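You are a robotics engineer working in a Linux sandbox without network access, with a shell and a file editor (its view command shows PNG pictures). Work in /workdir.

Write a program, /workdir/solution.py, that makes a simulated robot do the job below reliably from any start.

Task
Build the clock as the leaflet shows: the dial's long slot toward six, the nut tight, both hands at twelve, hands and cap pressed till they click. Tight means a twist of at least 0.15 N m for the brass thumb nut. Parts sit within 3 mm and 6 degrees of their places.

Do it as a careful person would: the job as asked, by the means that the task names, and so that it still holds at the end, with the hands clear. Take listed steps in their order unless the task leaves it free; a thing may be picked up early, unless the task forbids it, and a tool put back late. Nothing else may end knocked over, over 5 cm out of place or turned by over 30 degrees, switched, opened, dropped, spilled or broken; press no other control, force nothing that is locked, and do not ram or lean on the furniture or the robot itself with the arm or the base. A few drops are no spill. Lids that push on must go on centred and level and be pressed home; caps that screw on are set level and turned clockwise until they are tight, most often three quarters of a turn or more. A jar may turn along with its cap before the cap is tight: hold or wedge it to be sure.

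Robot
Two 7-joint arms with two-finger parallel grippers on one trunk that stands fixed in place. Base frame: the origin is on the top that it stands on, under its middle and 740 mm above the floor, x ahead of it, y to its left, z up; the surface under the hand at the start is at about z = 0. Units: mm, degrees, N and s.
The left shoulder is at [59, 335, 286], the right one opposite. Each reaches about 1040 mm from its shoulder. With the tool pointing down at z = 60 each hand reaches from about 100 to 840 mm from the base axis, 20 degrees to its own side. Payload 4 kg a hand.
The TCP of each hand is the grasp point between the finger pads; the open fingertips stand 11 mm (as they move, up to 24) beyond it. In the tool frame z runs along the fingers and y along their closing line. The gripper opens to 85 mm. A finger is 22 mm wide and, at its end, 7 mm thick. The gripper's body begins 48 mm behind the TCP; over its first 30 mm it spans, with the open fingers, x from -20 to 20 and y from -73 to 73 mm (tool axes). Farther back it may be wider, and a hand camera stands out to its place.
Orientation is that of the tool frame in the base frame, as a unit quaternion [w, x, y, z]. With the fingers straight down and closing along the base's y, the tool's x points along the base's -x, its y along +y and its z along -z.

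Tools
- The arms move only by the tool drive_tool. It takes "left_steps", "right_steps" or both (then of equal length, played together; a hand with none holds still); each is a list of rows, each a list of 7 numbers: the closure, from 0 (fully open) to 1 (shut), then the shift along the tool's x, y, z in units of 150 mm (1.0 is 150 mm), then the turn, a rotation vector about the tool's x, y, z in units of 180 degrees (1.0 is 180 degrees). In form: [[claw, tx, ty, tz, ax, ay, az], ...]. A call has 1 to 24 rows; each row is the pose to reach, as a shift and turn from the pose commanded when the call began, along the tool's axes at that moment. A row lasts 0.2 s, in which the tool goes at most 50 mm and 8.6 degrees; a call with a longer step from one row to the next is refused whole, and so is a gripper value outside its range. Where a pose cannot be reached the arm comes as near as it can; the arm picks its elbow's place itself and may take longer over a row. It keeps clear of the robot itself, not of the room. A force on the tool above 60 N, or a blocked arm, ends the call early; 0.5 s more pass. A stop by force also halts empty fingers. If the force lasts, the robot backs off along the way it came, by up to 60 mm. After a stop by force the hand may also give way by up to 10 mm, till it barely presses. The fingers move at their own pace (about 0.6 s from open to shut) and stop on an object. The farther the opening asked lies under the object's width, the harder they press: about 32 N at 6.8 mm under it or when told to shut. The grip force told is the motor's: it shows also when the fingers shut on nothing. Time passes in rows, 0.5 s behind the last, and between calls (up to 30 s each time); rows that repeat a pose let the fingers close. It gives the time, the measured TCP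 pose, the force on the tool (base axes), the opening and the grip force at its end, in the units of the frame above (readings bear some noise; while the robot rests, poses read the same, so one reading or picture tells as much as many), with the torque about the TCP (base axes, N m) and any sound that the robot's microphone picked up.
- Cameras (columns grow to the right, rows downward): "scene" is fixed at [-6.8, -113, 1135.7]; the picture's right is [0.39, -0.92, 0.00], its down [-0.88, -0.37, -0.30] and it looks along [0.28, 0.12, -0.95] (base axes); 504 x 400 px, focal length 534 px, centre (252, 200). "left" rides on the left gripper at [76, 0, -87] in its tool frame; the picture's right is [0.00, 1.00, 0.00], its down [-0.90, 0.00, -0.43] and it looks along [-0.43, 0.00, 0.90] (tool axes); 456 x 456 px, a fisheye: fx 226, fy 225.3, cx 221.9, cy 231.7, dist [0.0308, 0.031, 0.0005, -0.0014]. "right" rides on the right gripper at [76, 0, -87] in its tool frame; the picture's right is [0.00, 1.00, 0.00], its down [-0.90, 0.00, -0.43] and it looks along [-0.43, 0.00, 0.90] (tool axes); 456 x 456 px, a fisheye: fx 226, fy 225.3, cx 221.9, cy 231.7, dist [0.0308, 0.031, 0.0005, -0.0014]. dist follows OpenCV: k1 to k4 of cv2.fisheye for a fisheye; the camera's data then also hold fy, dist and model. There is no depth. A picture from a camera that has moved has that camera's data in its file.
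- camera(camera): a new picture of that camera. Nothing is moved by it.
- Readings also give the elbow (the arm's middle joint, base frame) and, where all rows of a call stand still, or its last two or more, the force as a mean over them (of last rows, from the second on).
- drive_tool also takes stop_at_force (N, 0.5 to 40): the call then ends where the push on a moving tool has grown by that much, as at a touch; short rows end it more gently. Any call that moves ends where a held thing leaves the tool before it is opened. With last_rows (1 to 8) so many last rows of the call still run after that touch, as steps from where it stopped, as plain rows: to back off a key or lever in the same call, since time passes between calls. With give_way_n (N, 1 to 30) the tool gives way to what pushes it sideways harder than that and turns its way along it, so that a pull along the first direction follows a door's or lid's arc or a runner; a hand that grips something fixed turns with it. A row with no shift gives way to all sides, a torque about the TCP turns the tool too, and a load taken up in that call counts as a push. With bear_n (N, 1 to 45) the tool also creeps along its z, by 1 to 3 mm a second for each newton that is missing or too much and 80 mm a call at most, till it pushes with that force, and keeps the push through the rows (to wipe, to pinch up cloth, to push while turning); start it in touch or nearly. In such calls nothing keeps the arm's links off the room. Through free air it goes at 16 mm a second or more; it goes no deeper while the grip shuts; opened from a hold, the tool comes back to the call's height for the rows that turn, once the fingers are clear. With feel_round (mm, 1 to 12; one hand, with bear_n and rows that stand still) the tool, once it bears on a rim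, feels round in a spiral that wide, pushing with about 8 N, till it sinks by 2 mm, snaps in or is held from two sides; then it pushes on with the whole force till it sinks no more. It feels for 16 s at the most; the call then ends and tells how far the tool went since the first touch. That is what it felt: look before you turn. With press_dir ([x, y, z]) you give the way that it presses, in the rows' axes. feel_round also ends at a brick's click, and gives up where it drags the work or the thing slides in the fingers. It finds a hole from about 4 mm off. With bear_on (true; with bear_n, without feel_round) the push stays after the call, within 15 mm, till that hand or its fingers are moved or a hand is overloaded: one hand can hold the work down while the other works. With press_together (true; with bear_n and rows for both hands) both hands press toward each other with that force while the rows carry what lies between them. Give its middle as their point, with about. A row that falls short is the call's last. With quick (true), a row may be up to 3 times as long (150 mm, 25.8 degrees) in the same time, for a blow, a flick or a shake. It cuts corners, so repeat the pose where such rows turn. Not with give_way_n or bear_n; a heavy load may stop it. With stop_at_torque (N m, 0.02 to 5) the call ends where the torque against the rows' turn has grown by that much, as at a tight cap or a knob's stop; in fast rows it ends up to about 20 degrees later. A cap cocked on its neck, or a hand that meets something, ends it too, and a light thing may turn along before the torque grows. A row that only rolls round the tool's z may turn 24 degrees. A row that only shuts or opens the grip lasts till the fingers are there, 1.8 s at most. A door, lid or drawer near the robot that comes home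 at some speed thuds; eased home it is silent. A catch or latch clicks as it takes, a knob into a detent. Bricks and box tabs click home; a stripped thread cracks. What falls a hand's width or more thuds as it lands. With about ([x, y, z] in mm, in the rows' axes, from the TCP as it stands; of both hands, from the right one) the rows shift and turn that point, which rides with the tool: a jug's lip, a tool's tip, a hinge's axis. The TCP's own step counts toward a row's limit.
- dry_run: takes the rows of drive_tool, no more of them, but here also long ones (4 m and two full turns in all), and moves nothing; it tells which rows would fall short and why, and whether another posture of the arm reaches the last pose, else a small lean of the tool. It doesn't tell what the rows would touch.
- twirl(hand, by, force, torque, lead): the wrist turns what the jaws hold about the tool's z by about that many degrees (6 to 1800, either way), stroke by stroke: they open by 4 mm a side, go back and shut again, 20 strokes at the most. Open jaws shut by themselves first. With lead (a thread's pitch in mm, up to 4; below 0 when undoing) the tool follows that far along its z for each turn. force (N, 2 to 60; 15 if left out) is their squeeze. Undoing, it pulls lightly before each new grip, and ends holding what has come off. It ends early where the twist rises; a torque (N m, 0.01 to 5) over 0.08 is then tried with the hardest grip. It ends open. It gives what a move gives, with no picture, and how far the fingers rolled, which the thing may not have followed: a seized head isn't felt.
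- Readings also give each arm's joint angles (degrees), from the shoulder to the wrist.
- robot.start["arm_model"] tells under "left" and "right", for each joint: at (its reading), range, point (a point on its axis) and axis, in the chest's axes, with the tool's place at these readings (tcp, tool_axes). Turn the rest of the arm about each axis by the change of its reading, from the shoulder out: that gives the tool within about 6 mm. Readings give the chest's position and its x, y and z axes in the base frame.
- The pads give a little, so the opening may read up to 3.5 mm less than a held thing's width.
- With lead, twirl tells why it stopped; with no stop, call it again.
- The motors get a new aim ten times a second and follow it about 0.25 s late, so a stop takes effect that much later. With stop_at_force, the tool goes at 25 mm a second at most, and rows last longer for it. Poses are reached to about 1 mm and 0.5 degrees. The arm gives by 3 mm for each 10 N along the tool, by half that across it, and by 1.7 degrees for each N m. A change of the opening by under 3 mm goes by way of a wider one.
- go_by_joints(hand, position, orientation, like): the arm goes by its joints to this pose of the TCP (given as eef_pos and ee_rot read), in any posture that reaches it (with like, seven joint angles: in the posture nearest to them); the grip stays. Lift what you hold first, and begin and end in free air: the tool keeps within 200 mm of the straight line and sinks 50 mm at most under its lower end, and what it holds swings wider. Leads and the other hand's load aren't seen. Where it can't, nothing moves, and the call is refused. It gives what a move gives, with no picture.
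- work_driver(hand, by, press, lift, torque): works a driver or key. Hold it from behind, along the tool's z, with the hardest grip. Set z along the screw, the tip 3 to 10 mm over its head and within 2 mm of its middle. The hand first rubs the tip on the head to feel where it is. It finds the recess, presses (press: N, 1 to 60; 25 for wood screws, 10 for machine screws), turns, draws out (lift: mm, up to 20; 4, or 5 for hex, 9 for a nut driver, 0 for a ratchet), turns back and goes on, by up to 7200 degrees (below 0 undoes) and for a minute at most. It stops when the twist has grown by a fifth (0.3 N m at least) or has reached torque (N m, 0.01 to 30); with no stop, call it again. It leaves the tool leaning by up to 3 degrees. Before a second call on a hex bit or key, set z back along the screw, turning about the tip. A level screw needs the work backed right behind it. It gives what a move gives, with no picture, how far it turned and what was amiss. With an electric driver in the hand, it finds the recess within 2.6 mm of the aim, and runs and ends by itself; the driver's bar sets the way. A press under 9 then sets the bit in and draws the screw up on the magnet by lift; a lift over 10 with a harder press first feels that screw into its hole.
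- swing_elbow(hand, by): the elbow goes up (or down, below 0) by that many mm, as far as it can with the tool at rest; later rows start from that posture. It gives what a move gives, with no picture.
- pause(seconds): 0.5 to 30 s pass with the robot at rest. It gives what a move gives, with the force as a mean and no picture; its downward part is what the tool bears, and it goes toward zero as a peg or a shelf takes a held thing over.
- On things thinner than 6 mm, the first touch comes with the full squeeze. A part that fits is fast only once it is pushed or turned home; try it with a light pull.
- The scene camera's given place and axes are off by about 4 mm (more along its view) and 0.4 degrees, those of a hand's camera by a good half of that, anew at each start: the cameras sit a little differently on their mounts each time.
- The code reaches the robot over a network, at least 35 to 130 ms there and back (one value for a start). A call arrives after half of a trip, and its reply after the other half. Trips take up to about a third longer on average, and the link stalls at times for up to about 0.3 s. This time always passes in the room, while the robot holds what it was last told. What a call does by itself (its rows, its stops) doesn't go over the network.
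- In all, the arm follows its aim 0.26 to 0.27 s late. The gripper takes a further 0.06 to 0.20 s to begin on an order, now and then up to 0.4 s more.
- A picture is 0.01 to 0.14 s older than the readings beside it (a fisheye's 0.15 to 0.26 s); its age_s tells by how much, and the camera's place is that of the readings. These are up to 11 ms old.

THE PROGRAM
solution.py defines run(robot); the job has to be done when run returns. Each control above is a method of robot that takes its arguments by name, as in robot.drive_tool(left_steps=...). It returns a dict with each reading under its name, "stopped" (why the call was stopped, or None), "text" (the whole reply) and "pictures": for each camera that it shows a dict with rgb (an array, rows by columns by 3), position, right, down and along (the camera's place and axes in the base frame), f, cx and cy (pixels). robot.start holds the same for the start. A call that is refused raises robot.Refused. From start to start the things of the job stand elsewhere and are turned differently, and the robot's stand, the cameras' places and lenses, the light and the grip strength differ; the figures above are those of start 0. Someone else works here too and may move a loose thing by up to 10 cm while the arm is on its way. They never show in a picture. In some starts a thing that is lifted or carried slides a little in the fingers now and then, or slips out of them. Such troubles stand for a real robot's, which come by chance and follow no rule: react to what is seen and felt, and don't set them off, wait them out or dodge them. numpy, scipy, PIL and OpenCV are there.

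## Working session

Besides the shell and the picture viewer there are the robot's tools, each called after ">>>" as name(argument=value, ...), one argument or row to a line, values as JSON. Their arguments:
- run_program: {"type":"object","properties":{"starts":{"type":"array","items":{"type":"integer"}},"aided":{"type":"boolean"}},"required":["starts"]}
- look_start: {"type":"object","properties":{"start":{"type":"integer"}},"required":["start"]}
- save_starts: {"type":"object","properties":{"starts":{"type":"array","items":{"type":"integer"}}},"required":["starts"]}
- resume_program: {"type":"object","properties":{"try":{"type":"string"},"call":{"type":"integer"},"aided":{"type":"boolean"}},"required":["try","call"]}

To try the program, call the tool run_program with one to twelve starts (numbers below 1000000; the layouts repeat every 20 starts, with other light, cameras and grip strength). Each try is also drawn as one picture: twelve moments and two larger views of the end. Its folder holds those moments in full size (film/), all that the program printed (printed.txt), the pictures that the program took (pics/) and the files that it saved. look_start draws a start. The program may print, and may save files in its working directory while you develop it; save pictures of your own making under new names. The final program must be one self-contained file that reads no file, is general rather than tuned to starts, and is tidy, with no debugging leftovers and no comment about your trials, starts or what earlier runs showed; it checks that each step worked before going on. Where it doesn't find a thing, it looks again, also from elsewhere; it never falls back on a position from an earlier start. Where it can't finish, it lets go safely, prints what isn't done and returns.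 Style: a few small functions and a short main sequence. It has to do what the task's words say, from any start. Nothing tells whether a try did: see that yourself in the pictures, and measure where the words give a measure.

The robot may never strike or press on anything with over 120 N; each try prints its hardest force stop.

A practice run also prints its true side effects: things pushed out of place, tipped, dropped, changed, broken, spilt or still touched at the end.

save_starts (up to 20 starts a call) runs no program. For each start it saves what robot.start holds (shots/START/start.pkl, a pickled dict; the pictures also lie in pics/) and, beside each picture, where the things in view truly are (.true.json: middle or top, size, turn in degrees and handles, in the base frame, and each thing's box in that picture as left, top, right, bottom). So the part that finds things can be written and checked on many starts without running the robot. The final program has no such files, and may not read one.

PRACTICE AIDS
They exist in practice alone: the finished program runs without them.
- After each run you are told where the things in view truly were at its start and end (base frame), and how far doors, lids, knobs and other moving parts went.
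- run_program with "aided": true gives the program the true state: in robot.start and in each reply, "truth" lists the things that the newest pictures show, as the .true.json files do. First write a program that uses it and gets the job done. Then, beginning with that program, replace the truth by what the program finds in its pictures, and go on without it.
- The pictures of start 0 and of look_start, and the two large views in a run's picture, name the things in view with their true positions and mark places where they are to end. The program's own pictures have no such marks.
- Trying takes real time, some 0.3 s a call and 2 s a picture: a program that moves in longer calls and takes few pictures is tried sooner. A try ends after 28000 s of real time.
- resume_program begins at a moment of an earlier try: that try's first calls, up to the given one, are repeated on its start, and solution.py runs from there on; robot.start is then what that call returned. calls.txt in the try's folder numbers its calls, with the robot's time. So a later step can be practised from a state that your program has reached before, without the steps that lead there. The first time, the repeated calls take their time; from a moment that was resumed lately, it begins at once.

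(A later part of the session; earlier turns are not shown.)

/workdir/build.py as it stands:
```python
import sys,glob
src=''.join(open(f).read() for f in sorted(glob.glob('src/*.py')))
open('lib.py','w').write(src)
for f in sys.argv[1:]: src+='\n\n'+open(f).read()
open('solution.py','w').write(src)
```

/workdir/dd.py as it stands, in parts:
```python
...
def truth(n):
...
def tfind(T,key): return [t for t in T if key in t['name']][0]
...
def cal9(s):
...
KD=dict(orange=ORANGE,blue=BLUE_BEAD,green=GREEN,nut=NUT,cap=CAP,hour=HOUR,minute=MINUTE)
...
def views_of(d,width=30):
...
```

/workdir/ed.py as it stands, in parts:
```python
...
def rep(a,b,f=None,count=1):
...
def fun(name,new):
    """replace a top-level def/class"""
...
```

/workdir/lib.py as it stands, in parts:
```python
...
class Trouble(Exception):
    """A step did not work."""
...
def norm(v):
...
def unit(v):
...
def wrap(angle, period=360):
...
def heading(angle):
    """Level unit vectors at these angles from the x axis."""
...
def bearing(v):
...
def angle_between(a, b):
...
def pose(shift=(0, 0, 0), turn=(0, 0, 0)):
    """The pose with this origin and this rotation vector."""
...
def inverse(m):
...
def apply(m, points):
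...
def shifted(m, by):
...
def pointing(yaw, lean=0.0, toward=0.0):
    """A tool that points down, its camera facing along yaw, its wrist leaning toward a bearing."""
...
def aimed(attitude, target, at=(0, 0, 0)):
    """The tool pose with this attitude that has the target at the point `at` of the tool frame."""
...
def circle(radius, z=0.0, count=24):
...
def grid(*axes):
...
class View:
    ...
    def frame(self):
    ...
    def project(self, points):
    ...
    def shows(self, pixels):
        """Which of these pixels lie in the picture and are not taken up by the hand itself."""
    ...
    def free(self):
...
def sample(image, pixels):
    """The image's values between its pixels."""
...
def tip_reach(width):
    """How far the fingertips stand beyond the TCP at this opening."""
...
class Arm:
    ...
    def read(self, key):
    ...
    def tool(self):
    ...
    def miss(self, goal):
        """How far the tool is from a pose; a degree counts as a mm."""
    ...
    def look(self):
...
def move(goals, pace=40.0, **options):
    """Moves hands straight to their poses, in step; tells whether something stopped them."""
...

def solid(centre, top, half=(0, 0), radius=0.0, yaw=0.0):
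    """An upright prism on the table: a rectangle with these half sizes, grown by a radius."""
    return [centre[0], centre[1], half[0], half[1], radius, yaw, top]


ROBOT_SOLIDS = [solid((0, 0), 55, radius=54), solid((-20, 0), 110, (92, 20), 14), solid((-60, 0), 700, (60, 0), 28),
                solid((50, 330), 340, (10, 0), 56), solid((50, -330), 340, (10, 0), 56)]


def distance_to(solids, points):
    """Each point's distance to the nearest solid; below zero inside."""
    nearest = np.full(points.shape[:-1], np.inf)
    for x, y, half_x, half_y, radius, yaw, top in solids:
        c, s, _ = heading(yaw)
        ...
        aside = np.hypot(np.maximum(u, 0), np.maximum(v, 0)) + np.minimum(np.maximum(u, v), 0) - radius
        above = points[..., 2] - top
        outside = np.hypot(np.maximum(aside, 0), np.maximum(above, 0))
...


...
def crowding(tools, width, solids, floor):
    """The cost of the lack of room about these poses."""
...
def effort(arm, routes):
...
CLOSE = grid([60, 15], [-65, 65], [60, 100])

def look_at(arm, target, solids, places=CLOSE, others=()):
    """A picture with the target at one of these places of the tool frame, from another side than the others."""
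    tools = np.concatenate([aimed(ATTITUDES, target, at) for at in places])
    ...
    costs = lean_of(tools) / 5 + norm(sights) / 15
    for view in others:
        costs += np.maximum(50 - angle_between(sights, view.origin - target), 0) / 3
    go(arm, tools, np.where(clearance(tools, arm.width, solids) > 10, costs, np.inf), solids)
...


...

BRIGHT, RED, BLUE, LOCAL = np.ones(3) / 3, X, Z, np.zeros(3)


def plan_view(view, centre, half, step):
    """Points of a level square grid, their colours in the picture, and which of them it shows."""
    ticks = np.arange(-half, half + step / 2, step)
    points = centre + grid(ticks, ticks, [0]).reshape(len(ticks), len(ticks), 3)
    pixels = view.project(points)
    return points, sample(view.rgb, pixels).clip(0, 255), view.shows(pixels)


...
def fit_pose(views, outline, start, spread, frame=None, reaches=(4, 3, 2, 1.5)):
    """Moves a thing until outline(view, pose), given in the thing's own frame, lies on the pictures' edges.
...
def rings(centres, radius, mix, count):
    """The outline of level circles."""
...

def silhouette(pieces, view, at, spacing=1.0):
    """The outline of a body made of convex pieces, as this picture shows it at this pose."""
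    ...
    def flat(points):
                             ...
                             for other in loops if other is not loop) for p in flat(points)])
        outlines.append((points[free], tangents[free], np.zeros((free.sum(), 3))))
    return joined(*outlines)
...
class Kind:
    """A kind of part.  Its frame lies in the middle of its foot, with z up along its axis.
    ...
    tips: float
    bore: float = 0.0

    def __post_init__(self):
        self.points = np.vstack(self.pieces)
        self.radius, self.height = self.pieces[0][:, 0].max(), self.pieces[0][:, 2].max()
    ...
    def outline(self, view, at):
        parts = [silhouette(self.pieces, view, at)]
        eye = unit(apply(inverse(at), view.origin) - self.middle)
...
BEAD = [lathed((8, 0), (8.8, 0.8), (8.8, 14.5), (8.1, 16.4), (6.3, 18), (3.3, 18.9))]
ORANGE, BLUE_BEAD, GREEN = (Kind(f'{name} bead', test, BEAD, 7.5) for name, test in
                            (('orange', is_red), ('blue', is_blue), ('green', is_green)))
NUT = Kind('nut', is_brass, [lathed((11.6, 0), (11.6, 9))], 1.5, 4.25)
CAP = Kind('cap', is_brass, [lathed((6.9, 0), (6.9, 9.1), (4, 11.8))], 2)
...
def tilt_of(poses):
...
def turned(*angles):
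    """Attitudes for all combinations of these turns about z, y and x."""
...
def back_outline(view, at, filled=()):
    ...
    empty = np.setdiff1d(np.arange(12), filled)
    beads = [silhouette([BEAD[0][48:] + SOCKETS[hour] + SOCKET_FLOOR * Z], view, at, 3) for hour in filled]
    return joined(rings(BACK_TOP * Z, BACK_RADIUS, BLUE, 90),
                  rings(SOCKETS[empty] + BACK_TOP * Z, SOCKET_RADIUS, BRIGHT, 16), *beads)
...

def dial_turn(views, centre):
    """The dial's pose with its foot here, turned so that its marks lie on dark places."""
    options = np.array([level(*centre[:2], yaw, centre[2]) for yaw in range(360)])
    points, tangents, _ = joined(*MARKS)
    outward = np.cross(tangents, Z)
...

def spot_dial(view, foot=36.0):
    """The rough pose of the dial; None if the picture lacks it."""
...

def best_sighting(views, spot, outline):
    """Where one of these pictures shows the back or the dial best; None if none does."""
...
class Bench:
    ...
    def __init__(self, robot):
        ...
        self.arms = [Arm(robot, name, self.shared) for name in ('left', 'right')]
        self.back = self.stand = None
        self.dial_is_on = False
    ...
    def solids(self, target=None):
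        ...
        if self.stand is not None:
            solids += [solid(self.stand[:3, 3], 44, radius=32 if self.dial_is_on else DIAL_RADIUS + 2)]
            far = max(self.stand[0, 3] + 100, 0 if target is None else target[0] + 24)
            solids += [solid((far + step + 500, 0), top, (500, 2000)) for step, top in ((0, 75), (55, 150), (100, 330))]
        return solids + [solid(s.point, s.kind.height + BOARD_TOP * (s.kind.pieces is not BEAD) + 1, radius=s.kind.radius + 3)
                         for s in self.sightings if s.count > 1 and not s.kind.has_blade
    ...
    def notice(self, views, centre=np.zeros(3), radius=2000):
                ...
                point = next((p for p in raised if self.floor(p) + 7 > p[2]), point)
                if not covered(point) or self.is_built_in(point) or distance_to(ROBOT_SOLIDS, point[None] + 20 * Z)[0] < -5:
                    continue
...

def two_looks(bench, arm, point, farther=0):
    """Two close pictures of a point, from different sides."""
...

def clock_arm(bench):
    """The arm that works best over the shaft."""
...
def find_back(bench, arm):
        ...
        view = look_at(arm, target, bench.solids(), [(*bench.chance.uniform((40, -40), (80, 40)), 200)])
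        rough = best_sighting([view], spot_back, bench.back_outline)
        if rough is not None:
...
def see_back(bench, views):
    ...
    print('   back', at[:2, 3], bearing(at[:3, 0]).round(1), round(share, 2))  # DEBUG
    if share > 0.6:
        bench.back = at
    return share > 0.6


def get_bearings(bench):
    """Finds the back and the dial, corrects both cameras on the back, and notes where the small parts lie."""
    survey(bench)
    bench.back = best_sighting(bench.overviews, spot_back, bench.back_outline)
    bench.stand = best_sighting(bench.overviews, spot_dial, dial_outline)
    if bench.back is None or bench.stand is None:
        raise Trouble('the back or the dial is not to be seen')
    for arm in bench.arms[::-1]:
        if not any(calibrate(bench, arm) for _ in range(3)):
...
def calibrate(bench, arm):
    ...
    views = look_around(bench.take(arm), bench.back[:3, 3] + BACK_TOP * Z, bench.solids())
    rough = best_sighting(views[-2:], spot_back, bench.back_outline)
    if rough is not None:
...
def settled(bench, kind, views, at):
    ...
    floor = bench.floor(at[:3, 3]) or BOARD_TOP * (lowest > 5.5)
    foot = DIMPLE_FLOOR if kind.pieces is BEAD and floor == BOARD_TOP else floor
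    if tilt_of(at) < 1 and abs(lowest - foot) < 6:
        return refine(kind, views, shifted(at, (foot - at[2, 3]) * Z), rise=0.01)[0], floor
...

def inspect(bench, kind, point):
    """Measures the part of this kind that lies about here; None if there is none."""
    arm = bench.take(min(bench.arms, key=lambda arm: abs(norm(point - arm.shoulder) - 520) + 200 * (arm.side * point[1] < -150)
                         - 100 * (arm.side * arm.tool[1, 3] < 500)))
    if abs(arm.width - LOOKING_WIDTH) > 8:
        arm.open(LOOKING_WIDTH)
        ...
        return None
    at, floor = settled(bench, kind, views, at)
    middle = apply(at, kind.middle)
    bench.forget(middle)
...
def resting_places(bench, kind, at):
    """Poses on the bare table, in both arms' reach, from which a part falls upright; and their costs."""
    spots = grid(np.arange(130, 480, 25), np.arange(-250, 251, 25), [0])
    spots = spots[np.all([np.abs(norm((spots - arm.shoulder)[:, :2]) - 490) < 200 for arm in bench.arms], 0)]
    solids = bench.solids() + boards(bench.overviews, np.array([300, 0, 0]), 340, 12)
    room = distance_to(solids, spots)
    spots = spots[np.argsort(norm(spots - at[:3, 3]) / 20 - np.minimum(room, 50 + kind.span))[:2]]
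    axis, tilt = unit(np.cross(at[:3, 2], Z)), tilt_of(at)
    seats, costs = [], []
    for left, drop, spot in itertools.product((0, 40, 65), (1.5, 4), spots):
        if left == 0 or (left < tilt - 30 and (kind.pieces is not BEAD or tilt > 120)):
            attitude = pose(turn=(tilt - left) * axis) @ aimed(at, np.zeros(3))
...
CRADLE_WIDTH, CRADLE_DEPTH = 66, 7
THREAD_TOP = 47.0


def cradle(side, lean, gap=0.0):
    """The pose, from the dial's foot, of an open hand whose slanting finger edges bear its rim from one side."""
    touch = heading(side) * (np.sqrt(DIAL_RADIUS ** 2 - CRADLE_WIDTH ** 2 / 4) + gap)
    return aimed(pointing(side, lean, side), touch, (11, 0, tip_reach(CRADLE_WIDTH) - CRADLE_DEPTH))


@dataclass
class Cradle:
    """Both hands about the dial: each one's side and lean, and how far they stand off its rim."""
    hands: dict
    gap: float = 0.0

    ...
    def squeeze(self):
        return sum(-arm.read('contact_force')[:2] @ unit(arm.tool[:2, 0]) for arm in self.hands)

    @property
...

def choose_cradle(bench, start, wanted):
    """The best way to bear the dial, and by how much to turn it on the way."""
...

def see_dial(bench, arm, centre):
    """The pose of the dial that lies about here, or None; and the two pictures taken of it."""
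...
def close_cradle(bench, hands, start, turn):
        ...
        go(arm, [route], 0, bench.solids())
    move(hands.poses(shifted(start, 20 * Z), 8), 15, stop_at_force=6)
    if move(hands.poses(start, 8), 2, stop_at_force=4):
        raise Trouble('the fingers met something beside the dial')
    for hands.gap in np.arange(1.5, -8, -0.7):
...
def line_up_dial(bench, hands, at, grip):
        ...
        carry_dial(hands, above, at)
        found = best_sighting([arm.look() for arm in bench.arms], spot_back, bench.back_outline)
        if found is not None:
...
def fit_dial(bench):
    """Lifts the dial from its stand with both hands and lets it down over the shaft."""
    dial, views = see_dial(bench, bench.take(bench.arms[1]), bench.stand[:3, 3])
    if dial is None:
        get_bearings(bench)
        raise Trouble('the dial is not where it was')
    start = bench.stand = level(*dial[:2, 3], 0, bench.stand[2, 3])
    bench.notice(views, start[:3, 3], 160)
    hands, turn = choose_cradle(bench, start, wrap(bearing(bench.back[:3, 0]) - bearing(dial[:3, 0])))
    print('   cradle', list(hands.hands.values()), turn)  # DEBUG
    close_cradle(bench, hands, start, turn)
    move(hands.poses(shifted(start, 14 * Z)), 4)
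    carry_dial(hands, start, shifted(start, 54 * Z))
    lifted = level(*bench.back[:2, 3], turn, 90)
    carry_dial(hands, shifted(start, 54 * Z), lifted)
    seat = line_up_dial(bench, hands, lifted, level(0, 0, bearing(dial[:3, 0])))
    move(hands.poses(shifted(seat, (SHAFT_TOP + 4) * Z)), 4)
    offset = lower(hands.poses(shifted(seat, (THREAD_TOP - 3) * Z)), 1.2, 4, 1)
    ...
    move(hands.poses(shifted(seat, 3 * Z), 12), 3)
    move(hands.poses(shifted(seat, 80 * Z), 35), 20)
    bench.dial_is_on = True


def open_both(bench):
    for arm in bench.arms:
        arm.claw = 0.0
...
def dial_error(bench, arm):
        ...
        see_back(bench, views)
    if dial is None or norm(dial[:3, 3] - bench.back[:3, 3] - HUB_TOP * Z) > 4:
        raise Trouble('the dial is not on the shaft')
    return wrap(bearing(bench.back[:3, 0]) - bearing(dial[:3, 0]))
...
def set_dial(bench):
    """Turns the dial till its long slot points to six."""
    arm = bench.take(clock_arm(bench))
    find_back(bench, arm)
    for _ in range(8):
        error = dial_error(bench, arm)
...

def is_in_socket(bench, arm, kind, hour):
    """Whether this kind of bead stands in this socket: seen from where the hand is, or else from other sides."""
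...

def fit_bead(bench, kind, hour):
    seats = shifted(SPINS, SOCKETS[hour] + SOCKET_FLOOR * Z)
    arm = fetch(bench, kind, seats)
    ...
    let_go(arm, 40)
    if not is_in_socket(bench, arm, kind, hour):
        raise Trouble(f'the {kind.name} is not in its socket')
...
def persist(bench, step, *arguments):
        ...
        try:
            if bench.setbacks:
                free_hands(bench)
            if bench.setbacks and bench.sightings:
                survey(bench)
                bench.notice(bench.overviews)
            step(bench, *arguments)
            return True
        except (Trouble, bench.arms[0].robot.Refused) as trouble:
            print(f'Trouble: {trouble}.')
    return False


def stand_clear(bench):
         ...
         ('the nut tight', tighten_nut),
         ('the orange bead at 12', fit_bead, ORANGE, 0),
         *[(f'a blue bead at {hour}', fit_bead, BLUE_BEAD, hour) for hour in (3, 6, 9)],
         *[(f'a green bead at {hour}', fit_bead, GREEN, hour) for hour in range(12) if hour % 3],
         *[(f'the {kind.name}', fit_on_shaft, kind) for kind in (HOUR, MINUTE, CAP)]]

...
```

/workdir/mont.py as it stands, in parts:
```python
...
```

View /workdir/v/a.png

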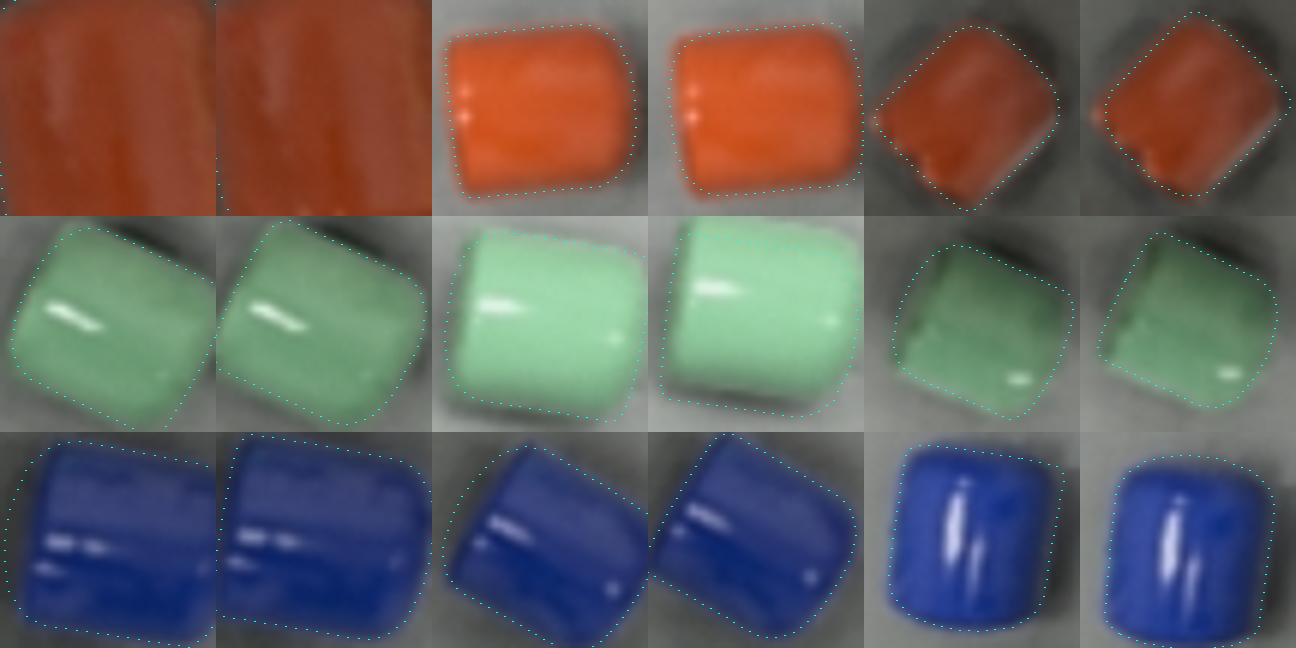

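```bash
cd /workdir && cat > t/ed1.py <<'EOF'
import sys; sys.path.insert(0,'.')
from ed import *
rep('''def silhouette(pieces, view, at, spacing=1.0):''','''def silhouette(pieces, view, at, mix, spacing=1.0):''')
rep("np.zeros((free.sum(), 3))))","np.tile(mix, (free.sum(), 1))))")
rep('''    bore: float = 0.0

''','''    bore: float = 0.0
    mix: tuple = LOCAL

''')
rep("BRIGHT, RED, BLUE, LOCAL = np.ones(3) / 3, X, Z, np.zeros(3)","BRIGHT, RED, BLUE, LOCAL = (1 / 3, 1 / 3, 1 / 3), (1, 0, 0), (0, 0, 1), (0, 0, 0)")
rep("parts = [silhouette(self.pieces, view, at)]","parts = [silhouette(self.pieces, view, at, self.mix)]")
rep('''ORANGE, BLUE_BEAD, GREEN = (Kind(f'{name} bead', test, BEAD, 7.5) for name, test in
                            (('orange', is_red), ('blue', is_blue), ('green', is_green)))
''','''ORANGE = Kind('orange bead', is_red, BEAD, 7.5, mix=(-0.6, 0.8, -0.2))
BLUE_BEAD = Kind('blue bead', is_blue, BEAD, 7.5, mix=(0.5, 0.3, -0.8))
GREEN = Kind('green bead', is_green, BEAD, 7.5, mix=(0.6, -0.8, 0.2))
NUMERALS = [ORANGE if hour == 0 else GREEN if hour % 3 else BLUE_BEAD for hour in range(12)]
''')
rep('''    beads = [silhouette([BEAD[0][48:] + SOCKETS[hour] + SOCKET_FLOOR * Z], view, at, 3) for hour in filled]
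''','''    above = np.maximum(BEAD[0] + SOCKET_FLOOR * Z, (-99, -99, BACK_TOP))
    beads = [silhouette([above + SOCKETS[hour]], view, at, NUMERALS[hour].mix, 5) for hour in filled]
''')
EOF
python3 t/ed1.py && python3 build.py && python3 t/d2.py
```

```text
blue bead [187.  78.   9.] [[0.1, 1.0, 0.2], [-0.2, -1.0, 0.1]]
   off 8 d 162 [0.88, 0.76] [0.4, 0.57]
   off 32 d 163 [0.75, 0.78] [0.57, 0.54]
   off 14 d 229 [0.4, 0.65] [1.03, 0.61]
   off 18 d 233 [0.66, 0.75] [0.64, 0.55]
   off 29 d 235 [0.31, 0.59] [1.16, 0.73]
orange bead [239. 284.   9.] [[0.2, 1.0, 0.0], [-0.2, -1.0, 0.1]]
   off 2 d 119 [0.96, 0.77] [0.27, 0.56]
   off 0 d 148 [1.0, 0.74] [0.14, 0.5]
   off 3 d 170 [1.0, 0.85] [0.19, 0.39]
green bead [270.  20.   9.] [[-0.2, 1.0, 0.1], [0.2, -1.0, 0.0]]
   off 3 d 147 [0.88, 1.0] [0.39, 0.2]
   off 8 d 159 [0.74, 0.99] [0.56, 0.18]
   off 22 d 161 [0.82, 0.84] [0.42, 0.49]
   off 14 d 170 [0.77, 0.79] [0.53, 0.45]
blue bead [202.  21.   9.] [[0.2, 1.0, 0.1], [-0.2, -1.0, -0.0]]
   off 2 d 132 [0.72, 1.0] [0.54, 0.17]
   off 3 d 145 [0.71, 1.0] [0.54, 0.15]
   off 6 d 162 [0.68, 0.94] [0.63, 0.34]
   off 12 d 169 [0.6, 0.5] [0.61, 0.72]
   off 23 d 171 [0.89, 0.91] [0.38, 0.35]
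orange bead [513. -40.   9.] [[-0.9, 0.3, -0.0], [0.9, -0.3, -0.0]]
   off 28 d 141 [0.85, 0.93] [0.4, 0.3]
   off 8 d 146 [0.79, 0.96] [0.37, 0.2]
   off 15 d 155 [0.93, 0.99] [0.39, 0.22]
green bead [227.  24.   9.] [[0.5, 0.8, 0.1], [-0.5, -0.8, -0.1]]
   off 7 d 147 [0.72, 0.96] [0.55, 0.23]
   off 7 d 151 [0.93, 0.97] [0.35, 0.28]
   off 21 d 160 [0.72, 0.78] [0.53, 0.48]
   off 32 d 166 [0.94, 0.97] [0.31, 0.26]
blue bead [512. 209.   9.] [[1.0, 0.0, 0.1], [-1.0, 0.0, -0.1]]
   off 15 d 141 [0.74, 0.83] [0.64, 0.56]
   off 1 d 158 [0.99, 0.78] [0.24, 0.58]
   off 9 d 164 [0.59, 0.68] [0.76, 0.72]
   off 5 d 168 [0.97, 0.72] [0.27, 0.52]
```

```bash
cd /workdir && python3 - <<'EOF'
from ed import *
rep(", 7.5, mix=(0.5, 0.3, -0.8))",", 7.5)")
EOF
python3 build.py; cat > t/d3.py <<'EOF'
import sys; sys.path.insert(0,'.')
from dd import *
import lib
# standing beads of run 029 start 2: pairs of close views
V=views_of('data/029_start2'); T=truth(2)
for t in T:
    if 'bead' not in t['name']: continue
    k=KD[t['name'].split()[0]]; p=np.array(t['centre'],float)
    for a,b in zip(V,V[1:]):
        if all(150<norm(v.origin-p)<172 and v.shows(v.project(p)) for v in (a,b)) and a.mount is b.mount:
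            lib.DEBUG.clear(); at=measure(k,[a,b],p)
            print(k.name,a.n,None if at is None else (apply(at,k.middle)-p,tilt_of(at).round()),[tuple(map(float,d)) for d in lib.DEBUG]); break
back=level(294.3,-94.2,-174.9); filled=list(range(11)); rng=np.random.default_rng(0)
for v in V:
    if v.n in (754,758,760,771,773,775,781,786,788,791,793,796):
        o=lambda v,a:back_outline(v,a,filled)
        at,share=fit_pose([v],o,back,FLAT,reaches=(6,4,2,1.5))
        W=[fit_pose([v],o,level(*(back[:2,3]+d*heading(rng.uniform(0,360))[:2]),-174.9+rng.uniform(-10,10)),FLAT,reaches=(6,4,2,1.5)) for d in (10,15,25,50,90)]
        print(v.n,at[:2,3],round(bearing(at[:3,0]),1),round(share,2),[(round(norm(w[:2,3]-at[:2,3])),round(wrap(bearing(w[:3,0])+174.9)),round(float(q),2)) for w,q in W])
EOF
python3 t/d3.py
```

```text
orange bead 249 (array([ 0.15, -0.01, -0.41]), np.float64(0.0)) [(0.0, 0.99, 0.9)]
green bead 419 (array([ 0.19, -1.01, -1.55]), np.float64(0.0)) [(0.0, 0.72, 0.74), (176.0, 0.72, 0.7), (3.0, 0.69, 0.68), (53.0, 0.63, 0.68)]
green bead 661 (array([ 0.16, -0.21, -1.32]), np.float64(0.0)) [(0.0, 0.84, 0.69), (4.0, 0.85, 0.69), (180.0, 0.87, 0.67), (83.0, 0.62, 0.66)]
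blue bead 339 (array([ 0.68, -0.63, -1.21]), np.float64(88.0)) [(0.0, 0.39, 0.69), (91.0, 0.84, 0.8), (88.0, 0.86, 0.79), (56.0, 0.61, 0.78)]
green bead 518 (array([ 0.81,  0.17, -0.45]), np.float64(0.0)) [(0.0, 0.94, 0.69)]
green bead 249 (array([-0.23, -0.25, -0.09]), np.float64(0.0)) [(0.0, 0.92, 0.72)]
green bead 578 (array([0.41, 0.09, 0.66]), np.float64(0.0)) [(0.0, 0.83, 0.73), (4.0, 0.81, 0.7), (178.0, 0.88, 0.69), (51.0, 0.61, 0.69)]
green bead 467 (array([-0.74,  0.67, -1.17]), np.float64(0.0)) [(0.0, 0.9, 0.68)]
blue bead 294 (array([-0.06,  0.08, -0.3 ]), np.float64(0.0)) [(0.0, 0.94, 0.81)]
green bead 387 (array([0.3 , 0.02, 0.46]), np.float64(0.0)) [(0.0, 0.88, 0.73), (178.0, 0.88, 0.71), (58.0, 0.53, 0.67), (2.0, 0.85, 0.67)]
green bead 419 (array([ 0.16, -0.87, -1.75]), np.float64(0.0)) [(0.0, 0.86, 0.74), (178.0, 0.87, 0.73), (9.0, 0.64, 0.68), (57.0, 0.54, 0.66)]
754 [294.45 -94.27] -175.0 0.82 [(10, -5, 0.15), (13, -9, 0.1), (25, 10, 0.13), (49, 4, 0.08), (90, 8, 0.11)]
758 [295.12 -94.21] -174.9 0.77 [(8, -13, 0.09), (17, -9, 0.08), (23, -8, 0.11), (46, -1, 0.35), (91, -1, 0.13)]
760 [295.79 -94.75] -174.9 0.79 [(11, -4, 0.28), (15, 2, 0.28), (31, -2, 0.13), (46, 8, 0.17), (94, 3, 0.05)]
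771 [294.37 -94.24] -174.9 0.66 [(9, -2, 0.14), (14, 4, 0.18), (24, -3, 0.14), (50, 8, 0.1), (88, -2, 0.08)]
773 [294.06 -93.9 ] -175.0 0.85 [(0, 0, 0.85), (13, -4, 0.19), (23, 7, 0.15), (48, 1, 0.11), (90, 7, 0.14)]
775 [294.38 -94.03] -174.9 0.76 [(8, -4, 0.15), (14, -7, 0.12), (25, -7, 0.1), (50, 6, 0.07), (89, -9, 0.15)]
781 [294.7  -94.06] -175.0 0.6 [(8, -5, 0.17), (12, 2, 0.16), (26, 4, 0.08), (51, 10, 0.09), (87, -9, 0.12)]
786 [294.03 -94.58] -175.2 0.74 [(7, 9, 0.12), (13, 7, 0.25), (22, -2, 0.09), (49, 9, 0.11), (88, -1, 0.14)]
788 [294.   -94.33] -175.0 0.87 [(0, 0, 0.88), (12, 7, 0.16), (22, 5, 0.15), (50, 8, 0.11), (89, 7, 0.12)]
791 [294.04 -94.58] -175.0 0.62 [(1, 14, 0.16), (15, 6, 0.09), (25, 10, 0.07), (51, 9, 0.08), (90, 8, 0.07)]
793 [294.22 -93.57] -175.0 0.87 [(6, -3, 0.22), (12, 6, 0.16), (24, 0, 0.13), (48, 8, 0.09), (89, 5, 0.12)]
796 [293.91 -95.28] -175.2 0.65 [(9, -11, 0.14), (14, -10, 0.22), (23, 2, 0.16), (51, -9, 0.14), (90, -10, 0.08)]
```

```bash
cd /workdir && cat > t/d4.py <<'EOF'
import sys; sys.path.insert(0,'.')
from dd import *
def glint(v,at):
    pts=grid(np.arange(-6,6.1,.5),np.arange(-6,6.1,.5),[18]); pts=pts[norm(pts[:,:2])<5.6]
    c=sample(v.rgb,v.project(apply(at,pts))).min(-1)
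    return (c.max()-np.median(c))
def run(name,V,T):
    out=[]
    for t in T:
        if 'bead' not in t['name'] or t['tilt']>10: continue
        k=KD[t['name'].split()[0]]; p=np.array(t['centre'],float); r=[]
        for v in V:
            if norm(v.origin-p)<185 and angle_between(v.origin-p,Z)<35 and v.shows(v.project(p+circle(14,0,8))).all():
                P,s=match(k,[v],p,turned([0],[0],[0]),5,0)
                if s[0]>.6: r.append(int(glint(v,P[0])))
        if r: out.append((k.name[0],r[:4]))
    print(name,out)
for s in (0,6,8,15,17,18): run(s,cal9(s)[0],truth(s))
for s in (2,6,17): run(s,views_of(f'data/029_start{s}'),truth(s))
V=views_of('data/029_start2')
run('flat',[v for v in V if 355<v.n<365],[dict(name='blue bead',centre=[155.6,48.8,10],tilt=0)])
run('flat',[v for v in V if v.n>400],[dict(name='blue bead',centre=[284,2,25],tilt=0)])
EOF
python3 t/d4.py
```

```text
0 [('o', [183, 177, 96]), ('g', [97, 58, 113]), ('b', [193, 222]), ('g', [57]), ('b', [107, 207]), ('g', [79, 103, 102, 80]), ('b', [208]), ('g', [124, 116, 147]), ('g', [99, 150, 137, 113])]
6 [('o', [172, 127, 148, 147]), ('g', [45, 42]), ('b', [118, 140]), ('g', [46]), ('g', [89, 85]), ('b', [147, 182, 132]), ('g', [37, 26]), ('b', [134]), ('g', [68, 99]), ('g', [37, 68, 28])]
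8 [('g', [59]), ('g', [47, 28]), ('g', [68]), ('b', [76, 107]), ('g', [97])]
15 [('b', [170, 215]), ('g', [59]), ('g', [114]), ('b', [152, 219]), ('g', [86, 89]), ('b', [203, 208]), ('g', [113, 116]), ('g', [56, 117])]
17 [('o', [155, 126, 103, 113]), ('g', [71]), ('b', [113, 136]), ('b', [109, 135]), ('g', [70, 78, 39, 62]), ('g', [71, 66, 85, 66]), ('g', [91, 73, 89])]
18 [('o', [140, 174, 58]), ('g', [44]), ('g', [76, 32]), ('b', [34, 121, 26]), ('g', [59, 17, 62, 49]), ('g', [109, 58])]
2 [('o', [168]), ('g', [61, 79]), ('g', [118, 105, 98, 120]), ('g', [54, 33]), ('g', [107, 90, 81, 39]), ('b', [82, 163, 164]), ('g', [106, 142, 71, 94]), ('g', [118, 120]), ('b', [203, 154]), ('g', [63, 65, 107]), ('g', [35, 43, 51, 66])]
6 [('o', [88]), ('g', [89, 54, 66, 36]), ('g', [110, 78, 80, 76]), ('b', [88, 159, 165, 164])]
17 [('o', [142, 82]), ('g', [68]), ('g', [95]), ('b', [152, 46]), ('b', [54, 128]), ('g', [47, 35, 34, 33]), ('g', [40]), ('b', [92, 171]), ('g', [70, 91, 83, 87])]
flat [('b', [2, 7])]
flat [('b', [83, 92, 142, 70])]
```

```bash
cd /workdir && cat > t/ed1.py <<'EOF'
import sys; sys.path.insert(0,'.')
from ed import *
# ---- solids with a bottom
rep('''def solid(centre, top, half=(0, 0), radius=0.0, yaw=0.0):
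    """An upright prism on the table: a rectangle with these half sizes, grown by a radius."""
    return [centre[0], centre[1], half[0], half[1], radius, yaw, top]


ROBOT_SOLIDS = [solid((0, 0), 55, radius=54), solid((-20, 0), 110, (92, 20), 14), solid((-60, 0), 700, (60, 0), 28),
                solid((50, 330), 340, (10, 0), 56), solid((50, -330), 340, (10, 0), 56)]
''','''def solid(centre, top, half=(0, 0), radius=0.0, yaw=0.0, bottom=-1000.0):
    """An upright prism: a rectangle with these half sizes, grown by a radius."""
    return [centre[0], centre[1], half[0], half[1], radius, yaw, bottom, top]


MAST = [solid((0, 0), 90, radius=49), solid((-20, 0), 112, (90, 22), 6, bottom=84), solid((-60, 0), 700, (60, 0), 28)]
ROBOT_SOLIDS = MAST + [body for y in (330, -330) for body in (
    solid((60, y), 150, radius=48), solid((30, y), 105, (17, 30)), solid((60, y), 340, radius=62, bottom=140))]
''')
rep("for x, y, half_x, half_y, radius, yaw, top in solids:","for x, y, half_x, half_y, radius, yaw, bottom, top in solids:")
rep("above = points[..., 2] - top","above = np.maximum(points[..., 2] - top, bottom - points[..., 2])")
rep(''' or distance_to(ROBOT_SOLIDS, point[None] + 20 * Z)[0] < -5:''',''' or distance_to(ROBOT_SOLIDS, point[None])[0] < -8:''')
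rep("0 if target is None else target[0] + 24)","0 if target is None else target[0] + (11 if self.setbacks % 2 else 24))")
rep("return share > 0.6","return share > 0.47"); rep("    if share > 0.6:","    if share > 0.47:")
# ---- looks
rep('''def look_at(arm, target, solids, places=CLOSE, others=()):
    """A picture with the target at one of these places of the tool frame, from another side than the others."""''',
'''def look_at(arm, target, solids, places=CLOSE, others=(), across=None):
    """A picture with the target at one of these places of the tool frame.

    It is taken from another side than the `others`, and square to the axis `across`.
    """''')
rep('''    for view in others:
        costs += np.maximum(50''','''    if across is not None:
        costs += np.abs(angle_between(sights, across) - 90)
    for view in others:
        costs += np.maximum(50''')
fun('two_looks','''
def two_looks(bench, arm, point, farther=0, others=(), across=None):
    """Two close pictures of a point, from different sides."""
    views = list(others)
    for _ in range(2):
        views.append(look_at(arm, point, bench.solids(), CLOSE + farther * Z, views, across))
    return views[-2:]
''')
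# ---- bead ends
rep('''def inspect(bench, kind, point):''','''def has_glint(views, at):
    """Whether a standing bead's upper end gleams, as its dome does and its flat foot doesn't."""
    disc = grid(*[np.arange(-6, 6.1, 0.5)] * 2, [18])
    points = apply(at, disc[norm(disc[:, :2]) < 5.6])
    whites = [sample(view.rgb, view.project(points)).min(-1) for view in views]
    return any(white.max() > min(np.median(white) + 15, 240) for white in whites)


def which_way_round(bench, arm, kind, at, views):
    """A bead's pose with its dome at the right end."""
    middle, flipped = apply(at, kind.middle), at @ pose(kind.height * Z, 180 * X)
    if 30 < tilt_of(at) < 150:
        views = two_looks(bench, arm, middle, across=at[:3, 2])
        fits = [refine(kind, views, guess, tipping=10) for guess in (at, flipped)]
        print('   ends', [round(float(f[1]), 2) for f in fits], [abs(90 - angle_between(v.origin - middle, at[:3, 2])).round() for v in views])  # DEBUG
        return max(fits, key=lambda fit: fit[1])[0]
    up, down = sorted((at, flipped), key=tilt_of)
    return up if has_glint(views, up) or has_glint(two_looks(bench, arm, middle, others=views), up) else down


def inspect(bench, kind, point):''')
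rep('''    at, floor = settled(bench, kind, views, at)
''','''    if kind in NUMERALS:
        at = which_way_round(bench, arm, kind, at, views)
    at, floor = settled(bench, kind, views, at)
''')
rep('''    foot = DIMPLE_FLOOR if kind.pieces is BEAD and floor == BOARD_TOP else floor
''','''    foot = DIMPLE_FLOOR if kind in NUMERALS and floor == BOARD_TOP else floor
    if kind in NUMERALS and norm((apply(bench.back, SOCKETS) - at[:3, 3])[:, :2]).min() < 3:
        foot = SOCKET_FLOOR
''')
rep("(s.kind.pieces is not BEAD)","(s.kind not in NUMERALS)")
rep('''    room = distance_to(solids, spots)
    spots = spots[np.argsort(norm(spots - at[:3, 3]) / 20 - np.minimum(room, 50 + kind.span))[:2]]
''','''    room = np.minimum(distance_to(solids, spots), distance_to(ROBOT_SOLIDS, spots + 100 * Z) - 70)
    way = norm(spots - at[:3, 3])
    luck = 8 * bench.setbacks * bench.chance.random(len(spots))
    spots = spots[np.argsort(way / 20 + 30 * (way < 40 and tilt < 20) + luck - np.minimum(room, 45 + kind.span))[:2]]
'''.replace('(way < 40 and tilt < 20)','(way < 40) * (tilt < 20)'))
rep('''    axis, tilt = unit(np.cross(at[:3, 2], Z)), tilt_of(at)
''','')
rep('''    spots = grid(np.arange(130, 480, 25), np.arange(-250, 251, 25), [0])
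''','''    axis, tilt = unit(np.cross(at[:3, 2] + 1e-3 * X, Z)), tilt_of(at)
    spots = grid(np.arange(130, 480, 20), np.arange(-260, 261, 20), [0])
''')
rep("itertools.product((0, 40, 65), (1.5, 4), spots)","itertools.product((0, 40, 65, 90), (1.5, 4), spots)")
rep("(kind.pieces is not BEAD or tilt > 120)","(kind not in NUMERALS or left == 90)")
rep('''def fit_bead(bench, kind, hour):
    seats''','''def fit_bead(bench, hour):
    kind = NUMERALS[hour]
    if bench.setbacks and is_in_socket(bench, bench.take(clock_arm(bench)), hour):
        return bench.filled.append(hour)
    seats''')
rep("if not is_in_socket(bench, arm, kind, hour):","if not is_in_socket(bench, arm, hour, arm.look()):")
fun('is_in_socket','''
def is_in_socket(bench, arm, hour, *views):
    """Whether this hour's bead stands in its socket: seen in a given picture, or else from other sides."""
    kind, views = NUMERALS[hour], list(views)
    for k in range(3):
        if len(views) == k:
            views.append(look_at(arm, apply(bench.back, SOCKETS[hour] + BACK_TOP * Z), bench.solids(), others=views))
        if not see_back(bench, views[-1:]):
            find_back(bench, arm)
            continue
        seat = bench.back @ pose(SOCKETS[hour] + SOCKET_FLOOR * Z)
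        poses, scores = match(kind, views[-1:], apply(seat, kind.centre), seat[None], 8, 0)
        print('   socket', hour, (poses[0] - seat)[:2, 3], round(float(scores[0]), 2))  # DEBUG
        if scores[0] > 0.55 and norm((poses[0] - seat)[:2, 3]) < 2.5:
            return True
    return False
''')
rep('''         ('the orange bead at 12', fit_bead, ORANGE, 0),
         *[(f'a blue bead at {hour}', fit_bead, BLUE_BEAD, hour) for hour in (3, 6, 9)],
         *[(f'a green bead at {hour}', fit_bead, GREEN, hour) for hour in range(12) if hour % 3],
''','''         *[(f'the {NUMERALS[hour].name} at {hour or 12}', fit_bead, hour) for hour in (0, 3, 6, 9, 1, 2, 4, 5, 7, 8, 10, 11)],
''')
# ---- dial anywhere
rep('''def plan_view(view, centre, half, step):
    """Points of a level square grid, their colours in the picture, and which of them it shows."""
    ticks = np.arange(-half, half + step / 2, step)
    points = centre + grid(ticks, ticks, [0]).reshape(len(ticks), len(ticks), 3)
''','''def plan_view(view, centre, half, step, slope=np.eye(4)):
    """Points of a square grid, their colours in the picture, and which of them it shows."""
    ticks = np.arange(-half, half + step / 2, step)
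    points = centre + apply(slope, grid(ticks, ticks, [0])).reshape(len(ticks), len(ticks), 3)
''')
rep('''def dial_turn(views, centre):
    """The dial's pose with its foot here, turned so that its marks lie on dark places."""
    options = np.array([level(*centre[:2], yaw, centre[2]) for yaw in range(360)])
''','''def dial_turn(views, at):
    """The dial's pose turned about its axis so that its marks lie on dark places."""
    options = at @ turned(range(360), [0], [0])
''')
fun('spot_dial','''
def spot_dial(views, near, half, step, slopes=(np.eye(4),)):
    """The rough pose, up to a turn about its axis, at which the pictures best show the dial's teal border."""
    best, found = 0.6, None
    for z, slope in itertools.product(range(4, 60, 12), slopes):
        score = 0
        for view in views:
            points, rgb, shown = plan_view(view, near * [1, 1, 0] + z * Z, half, step, slope)
            teal = is_teal(rgb)
            score += np.maximum(sum(sign * ring_mean(teal, shown, step, *radii)
                                    for sign, *radii in ((1, 64, 74), (-1, 78, 90), (-1, 0, 55))), 0)
        if score.max() > best:
            best, found = score.max(), aimed(slope, points[np.unravel_index(score.argmax(), score.shape)], DIAL_THICKNESS * Z)
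    print('   spot', None if found is None else (found[:3, 3], tilt_of(found).round()), round(best, 2))  # DEBUG
    return found


def measure_dial(views, near):
    """The pose of the dial, which may lean, from close pictures; None if they don't show it."""
    slopes = [np.eye(4)] + [pose(turn=tilt * way) for tilt in (12, 24) for way in circle(1, 0, 8)]
    at = spot_dial(views, near, 150, 3, slopes)
    if at is None:
        return None
    at, _ = fit_pose(views, lambda *_: rings(DIAL_THICKNESS * Z, DIAL_RADIUS - 0.3, RED, 90), at, (10, 10, 10, 8, 8, 0.01),
                     reaches=(8, 6, 4, 2))
    at, share = fit_pose(views, dial_outline, dial_turn(views, at), (5, 5, 5, 3, 3, 10))
    print('   dial', at[:3, 3], bearing(at[:3, 0]).round(1), tilt_of(at).round(1), round(share, 2))  # DEBUG
    if tilt_of(at) < 2.5:
        at, share = fit_pose(views, dial_outline, level(*at[:2, 3], bearing(at[:3, 0]), at[2, 3]), (5, 5, 5, 0.001, 0.001, 5))
    return at if share > 0.45 else None
''')
fun('best_sighting','''
def sight_back(views, filled):
    """Where one of these pictures shows the back best; None if none does."""
    fits = [fit_pose([view], lambda *at: back_outline(*at, filled), guess, (10, 10, 10, 1, 1, 10), reaches=(6, 4, 2, 1.5))
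            for view in views for guess in [spot_back(view)] if guess is not None]
    at, share = max(fits, key=lambda fit: fit[1], default=(None, 0))
    return level(*at[:2, 3], bearing(at[:3, 0])) if share > 0.5 else None
''')
rep("best_sighting([view], spot_back, bench.back_outline)","sight_back([view], bench.filled)")
rep("best_sighting(views[-2:], spot_back, bench.back_outline)","sight_back(views[-2:], bench.filled)")
rep("best_sighting([arm.look() for arm in bench.arms], spot_back, bench.back_outline)","sight_back([arm.look() for arm in bench.arms], [])")
rep('''    bench.back = best_sighting(bench.overviews, spot_back, bench.back_outline)
    bench.stand = best_sighting(bench.overviews, spot_dial, dial_outline)
    if bench.back is None or bench.stand is None:
        raise Trouble('the back or the dial is not to be seen')
''','''    bench.back = sight_back(bench.overviews, bench.filled)
    if bench.back is None:
        raise Trouble('the back is not to be seen')
    find_dial(bench)
    bench.stand = bench.dial[:3, 3]
''')
rep('''def get_bearings(bench):''','''def find_dial(bench):
    """Notes roughly where the pictures of the whole table show the dial."""
    dial = spot_dial(bench.overviews, np.array([300, -250, 0]), 480, 4)
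    if dial is None:
        raise Trouble('the dial is not to be seen')
    bench.dial = dial


def get_bearings(bench):''')
rep("self.back = self.stand = None","self.back = self.dial = self.stand = None")
rep('''            solids += [solid(self.stand[:3, 3], 44, radius=32 if self.dial_is_on else DIAL_RADIUS + 2)]
            far = max(self.stand[0, 3] + 100,''','''            solids += [solid(self.stand, 44, radius=32)]
            solids += [solid(self.dial[:3, 3], apply(self.dial, DISC)[:, 2].max() + 4, radius=DIAL_RADIUS + 2)] * (not self.dial_is_on)
            far = max(self.stand[0] + 100,''')
fun('cradle','''
def cradle(side, lean, gap=0.0):
    """The pose, from the dial's foot, of an open hand whose finger edges take its rim from one side.

    Leaning fingers reach under the dial and bear it; upright ones pinch a dial that lies flat.
    """
    touch = heading(side) * (np.sqrt(DIAL_RADIUS ** 2 - CRADLE_WIDTH ** 2 / 4) + gap)
    if lean:
        return aimed(pointing(side, lean, side), touch, (11, 0, tip_reach(CRADLE_WIDTH) - CRADLE_DEPTH))
    return aimed(pointing(side + 180), touch, (-11, 0, tip_reach(CRADLE_WIDTH) + 0.8))
''')
rep('''        return sum(-arm.read('contact_force')[:2] @ unit(arm.tool[:2, 0]) for arm in self.hands)
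''','''        left, right = self.hands
        return (left.read('contact_force') - right.read('contact_force')) @ unit(left.tool[:3, 3] - right.tool[:3, 3])
''')
fun('choose_cradle','''
def choose_cradle(bench, start, wanted, views):
    """The best way to hold the dial, and by how much to turn it on the way."""
    options = grid(range(0, 205, 5), (0, 15, 22, 30, 37))
    skew = np.abs(options[:, None, 0] - options[:, 0])
    solids = [s for s in bench.solids() if s[4] != DIAL_RADIUS + 2] + boards(views, start[:3, 3], 112, 8)
    sides = [options, options + (180, 0)]
    poses = [np.array([cradle(*option, 5) for option in side]) for side in sides]
    costs = np.where(options[:, 1], options[:, 1] / 5, 12) + np.abs(options[:, 0] - 105) / 30
    costs = [costs + crowding(start @ hand, CRADLE_WIDTH, solids, 0) + bench.chance.random(len(options)) * bench.setbacks
             for hand in poses]
    turns = np.array([np.clip(wanted, -30, 30), 0, -20, 20, -40, 40, -60, 60, -80, 80])
    totals = []
    for turn in turns:
        left, right = (effort(arm, dial_stops(bench, start, turn) @ hand[:, None]) + cost
                       for arm, hand, cost in zip(bench.arms, poses, costs))
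        totals.append(left[:, None] + right + np.where(skew <= 20, skew / 3, np.inf) + abs(turn) / 8 + 3 * (turn != wanted))
    if not np.isfinite(np.min(totals)):
        raise Trouble('the hands have no room beside the dial')
    k, *picks = np.unravel_index(np.argmin(totals), np.shape(totals))
    return Cradle({arm: side[i] for arm, side, i in zip(bench.arms, sides, picks)}), turns[k]
''')
fun('see_dial','''
def see_dial(bench, arm, near):
    """The pose of the dial that lies about here, or None; and the two pictures taken of it."""
    views = two_looks(bench, arm, near, 45)
    return measure_dial(views, near), views


def is_on_shaft(bench, dial):
    return dial is not None and norm(dial[:3, 3] - bench.back[:3, 3] - HUB_TOP * Z) < 4


def resting_pose(bench, dial):
    """The dial's pose without its turn about its axis, and at the height of what it lies flat on."""
    at = pose(dial[:3, 3], unit(np.cross(Z, dial[:3, 2])) * tilt_of(dial))
    floors = np.array([0, BOARD_TOP, BACK_TOP, STAND_TOP]) - at[2, 3]
    return shifted(at, min(floors, key=abs) * Z * (tilt_of(at) < 1 and np.abs(floors).min() < 3))
''')
rep("THREAD_TOP = 47.0","STAND_TOP, THREAD_TOP = 36.0, 47.0")
rep('''    move(hands.poses(shifted(start, 20 * Z), 8), 15, stop_at_force=6)
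    if move(hands.poses(start, 8), 2, stop_at_force=4):
''','''    move(hands.poses(start @ pose(20 * Z), 8), 15, stop_at_force=6)
    move(hands.poses(start, 8), 2, stop_at_force=4)
    if any(arm.miss(goal) > 3 for arm, goal in hands.poses(start, 8).items()):
''')
rep('''    dial, views = see_dial(bench, bench.take(bench.arms[1]), bench.stand[:3, 3])
    if dial is None:
        get_bearings(bench)
        raise Trouble('the dial is not where it was')
    start = bench.stand = level(*dial[:2, 3], 0, bench.stand[2, 3])
    bench.notice(views, start[:3, 3], 160)
    hands, turn = choose_cradle(bench, start, wrap(bearing(bench.back[:3, 0]) - bearing(dial[:3, 0])))
''','''    if bench.setbacks:
        find_dial(bench)
    dial, views = see_dial(bench, bench.take(nearest_arm(bench, bench.dial[:3, 3])), bench.dial[:3, 3])
    if dial is None:
        raise Trouble('the dial is not where it was')
    bench.dial, bench.dial_is_on = dial, is_on_shaft(bench, dial)
    if bench.dial_is_on:
        return
    start = resting_pose(bench, dial)
    bench.notice(views, start[:3, 3], 160)
    hands, turn = choose_cradle(bench, start, wrap(bearing(bench.back[:3, 0]) - bearing(dial[:3, 0])), views)
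''')
rep('''    carry_dial(hands, start, shifted(start, 54 * Z))
    lifted = level(*bench.back[:2, 3], turn, 90)
    carry_dial(hands, shifted(start, 54 * Z), lifted)
    seat = line_up_dial(bench, hands, lifted, level(0, 0, bearing(dial[:3, 0])))
''','''    way = [shifted(start, 14 * Z), shifted(start, 45 * Z), level(*start[:2, 3], 0, 90), level(*bench.back[:2, 3], turn, 90)]
    for here, there in itertools.pairwise(way):
        carry_dial(hands, here, there)
    seat = line_up_dial(bench, hands, way[-1], aimed(inverse(start) @ dial, np.zeros(3)))
''')
rep('''    if dial is None or norm(dial[:3, 3] - bench.back[:3, 3] - HUB_TOP * Z) > 4:
        raise''','''    if not is_on_shaft(bench, dial):
        raise''')
rep('''    arm = bench.take(min(bench.arms, key=lambda arm: abs(norm(point - arm.shoulder) - 520) + 200 * (arm.side * point[1] < -150)
                         - 100 * (arm.side * arm.tool[1, 3] < 500)))
''','''    arm = bench.take(nearest_arm(bench, point))
''')
rep('''def clock_arm(bench):''','''def nearest_arm(bench, point):
    """The arm that looks at a point with the least ado."""
    return min(bench.arms, key=lambda arm: abs(norm(point - arm.shoulder) - 520) + 200 * (arm.side * point[1] < -150)
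               - 100 * (arm.side * arm.tool[1, 3] < 500))


def clock_arm(bench):''')
rep('''    move(hands.poses(shifted(seat, 80 * Z), 35), 20)
    bench.dial_is_on = True
''','''    move(hands.poses(shifted(seat, 80 * Z), 35), 20)
    arm = bench.take(clock_arm(bench))
    find_back(bench, arm)
    dial_error(bench, arm)
    bench.dial_is_on = True
''')
rep('''    arm = bench.take(clock_arm(bench))
    find_back(bench, arm)
    for _ in range(8):''','''    arm = bench.take(clock_arm(bench))
    for _ in range(8):''')
EOF
python3 t/ed1.py && python3 build.py && cat > t/d5.py <<'EOF'
import sys,time; sys.path.insert(0,'.')
from dd import *
for s in (0,6,8,15,17,18):
    V,c=cal9(s); O=[v for v in V if v.tag=='over']; t0=time.time(); print(s,tfind(truth(s),'dial')['centre'])
    d=spot_dial(O,np.array([300,-250,0]),480,4); t1=time.time()
    D=[v for v in V if v.tag=='dial']; a=measure_dial(D[:2],d[:3,3]); print('    ',a[:3,3],round(t1-t0,1),round(time.time()-t1,1))
V=views_of('runs/029_start0'); print([v.n for v in V])
d=spot_dial(V[-10:-2],np.array([300,-250,0]),480,4); a=measure_dial(V[-2:],d[:3,3])
EOF
python3 t/d5.py
```

```text
0 [413.0, -395.0, 38.0]
   spot (array([ 412., -394.,   36.]), np.float64(0.0)) 2.67
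   spot (array([ 412.  , -388.96,   34.84]), np.float64(12.0)) 1.82
   dial [ 411.97 -395.04   35.35] 0.5 0.2 0.86
     [ 411.98 -395.09   35.33] 1.8 1.8
6 [313.0, -445.0, 38.0]
   spot (array([ 316., -446.,   36.]), np.float64(0.0)) 3.47
   spot (array([ 310.72, -440.72,   34.32]), np.float64(12.0)) 1.79
   dial [ 314.21 -444.74   35.39] 0.4 0.7 0.91
     [ 314.46 -444.72   35.43] 1.8 2.0
8 [313.0, -445.0, 38.0]
   spot (array([ 312., -446.,   36.]), np.float64(0.0)) 3.43
   spot (array([ 319.97, -446.  ,   34.22]), np.float64(12.0)) 1.64
   dial [ 313.14 -445.43   35.35] 0.1 0.3 0.89
     [ 313.23 -445.47   35.38] 2.0 1.8
15 [413.0, -545.0, 38.0]
   spot (array([ 412., -546.,   36.]), np.float64(0.0)) 2.76
   spot (array([ 412.  , -540.96,   34.84]), np.float64(12.0)) 1.79
   dial [ 412.15 -545.41   35.62] 0.3 0.4 0.83
     [ 412.21 -545.48   35.56] 2.1 1.9
17 [413.0, -445.0, 38.0]
   spot (array([ 412., -446.,   36.]), np.float64(0.0)) 2.8
   spot (array([ 417.31, -443.69,   34.76]), np.float64(12.0)) 1.8
   dial [ 412.66 -447.48   34.22] -0.4 0.6 0.69
     [ 412.64 -447.29   34.18] 2.0 1.9
18 [414.0, -328.0, 38.0]
   spot (array([ 416., -330.,   36.]), np.float64(0.0)) 1.93
   spot (array([ 410.96, -330.  ,   34.84]), np.float64(12.0)) 1.77
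   dial [ 415.51 -328.94   35.38] 3.9 0.7 0.89
     [ 415.65 -328.93   35.19] 2.3 2.3
[0, 0, 5, 7, 10, 12, 17, 20, 22, 25, 28, 31, 33, 36, 39, 41, 47, 49, 51, 55, 57, 59, 63, 66, 107, 109, 112, 114, 119, 121, 123, 126, 128, 130, 135, 137, 139, 141, 146, 148, 150, 153, 160, 163, 165, 167, 172, 174, 176, 178]
   spot (array([ 276., -110.,   48.]), np.float64(0.0)) 1.24
   spot (array([ 272.11, -106.11,   50.07]), np.float64(24.0)) 1.79
   dial [ 272.42 -106.74   51.03] 42.9 22.8 0.91
```

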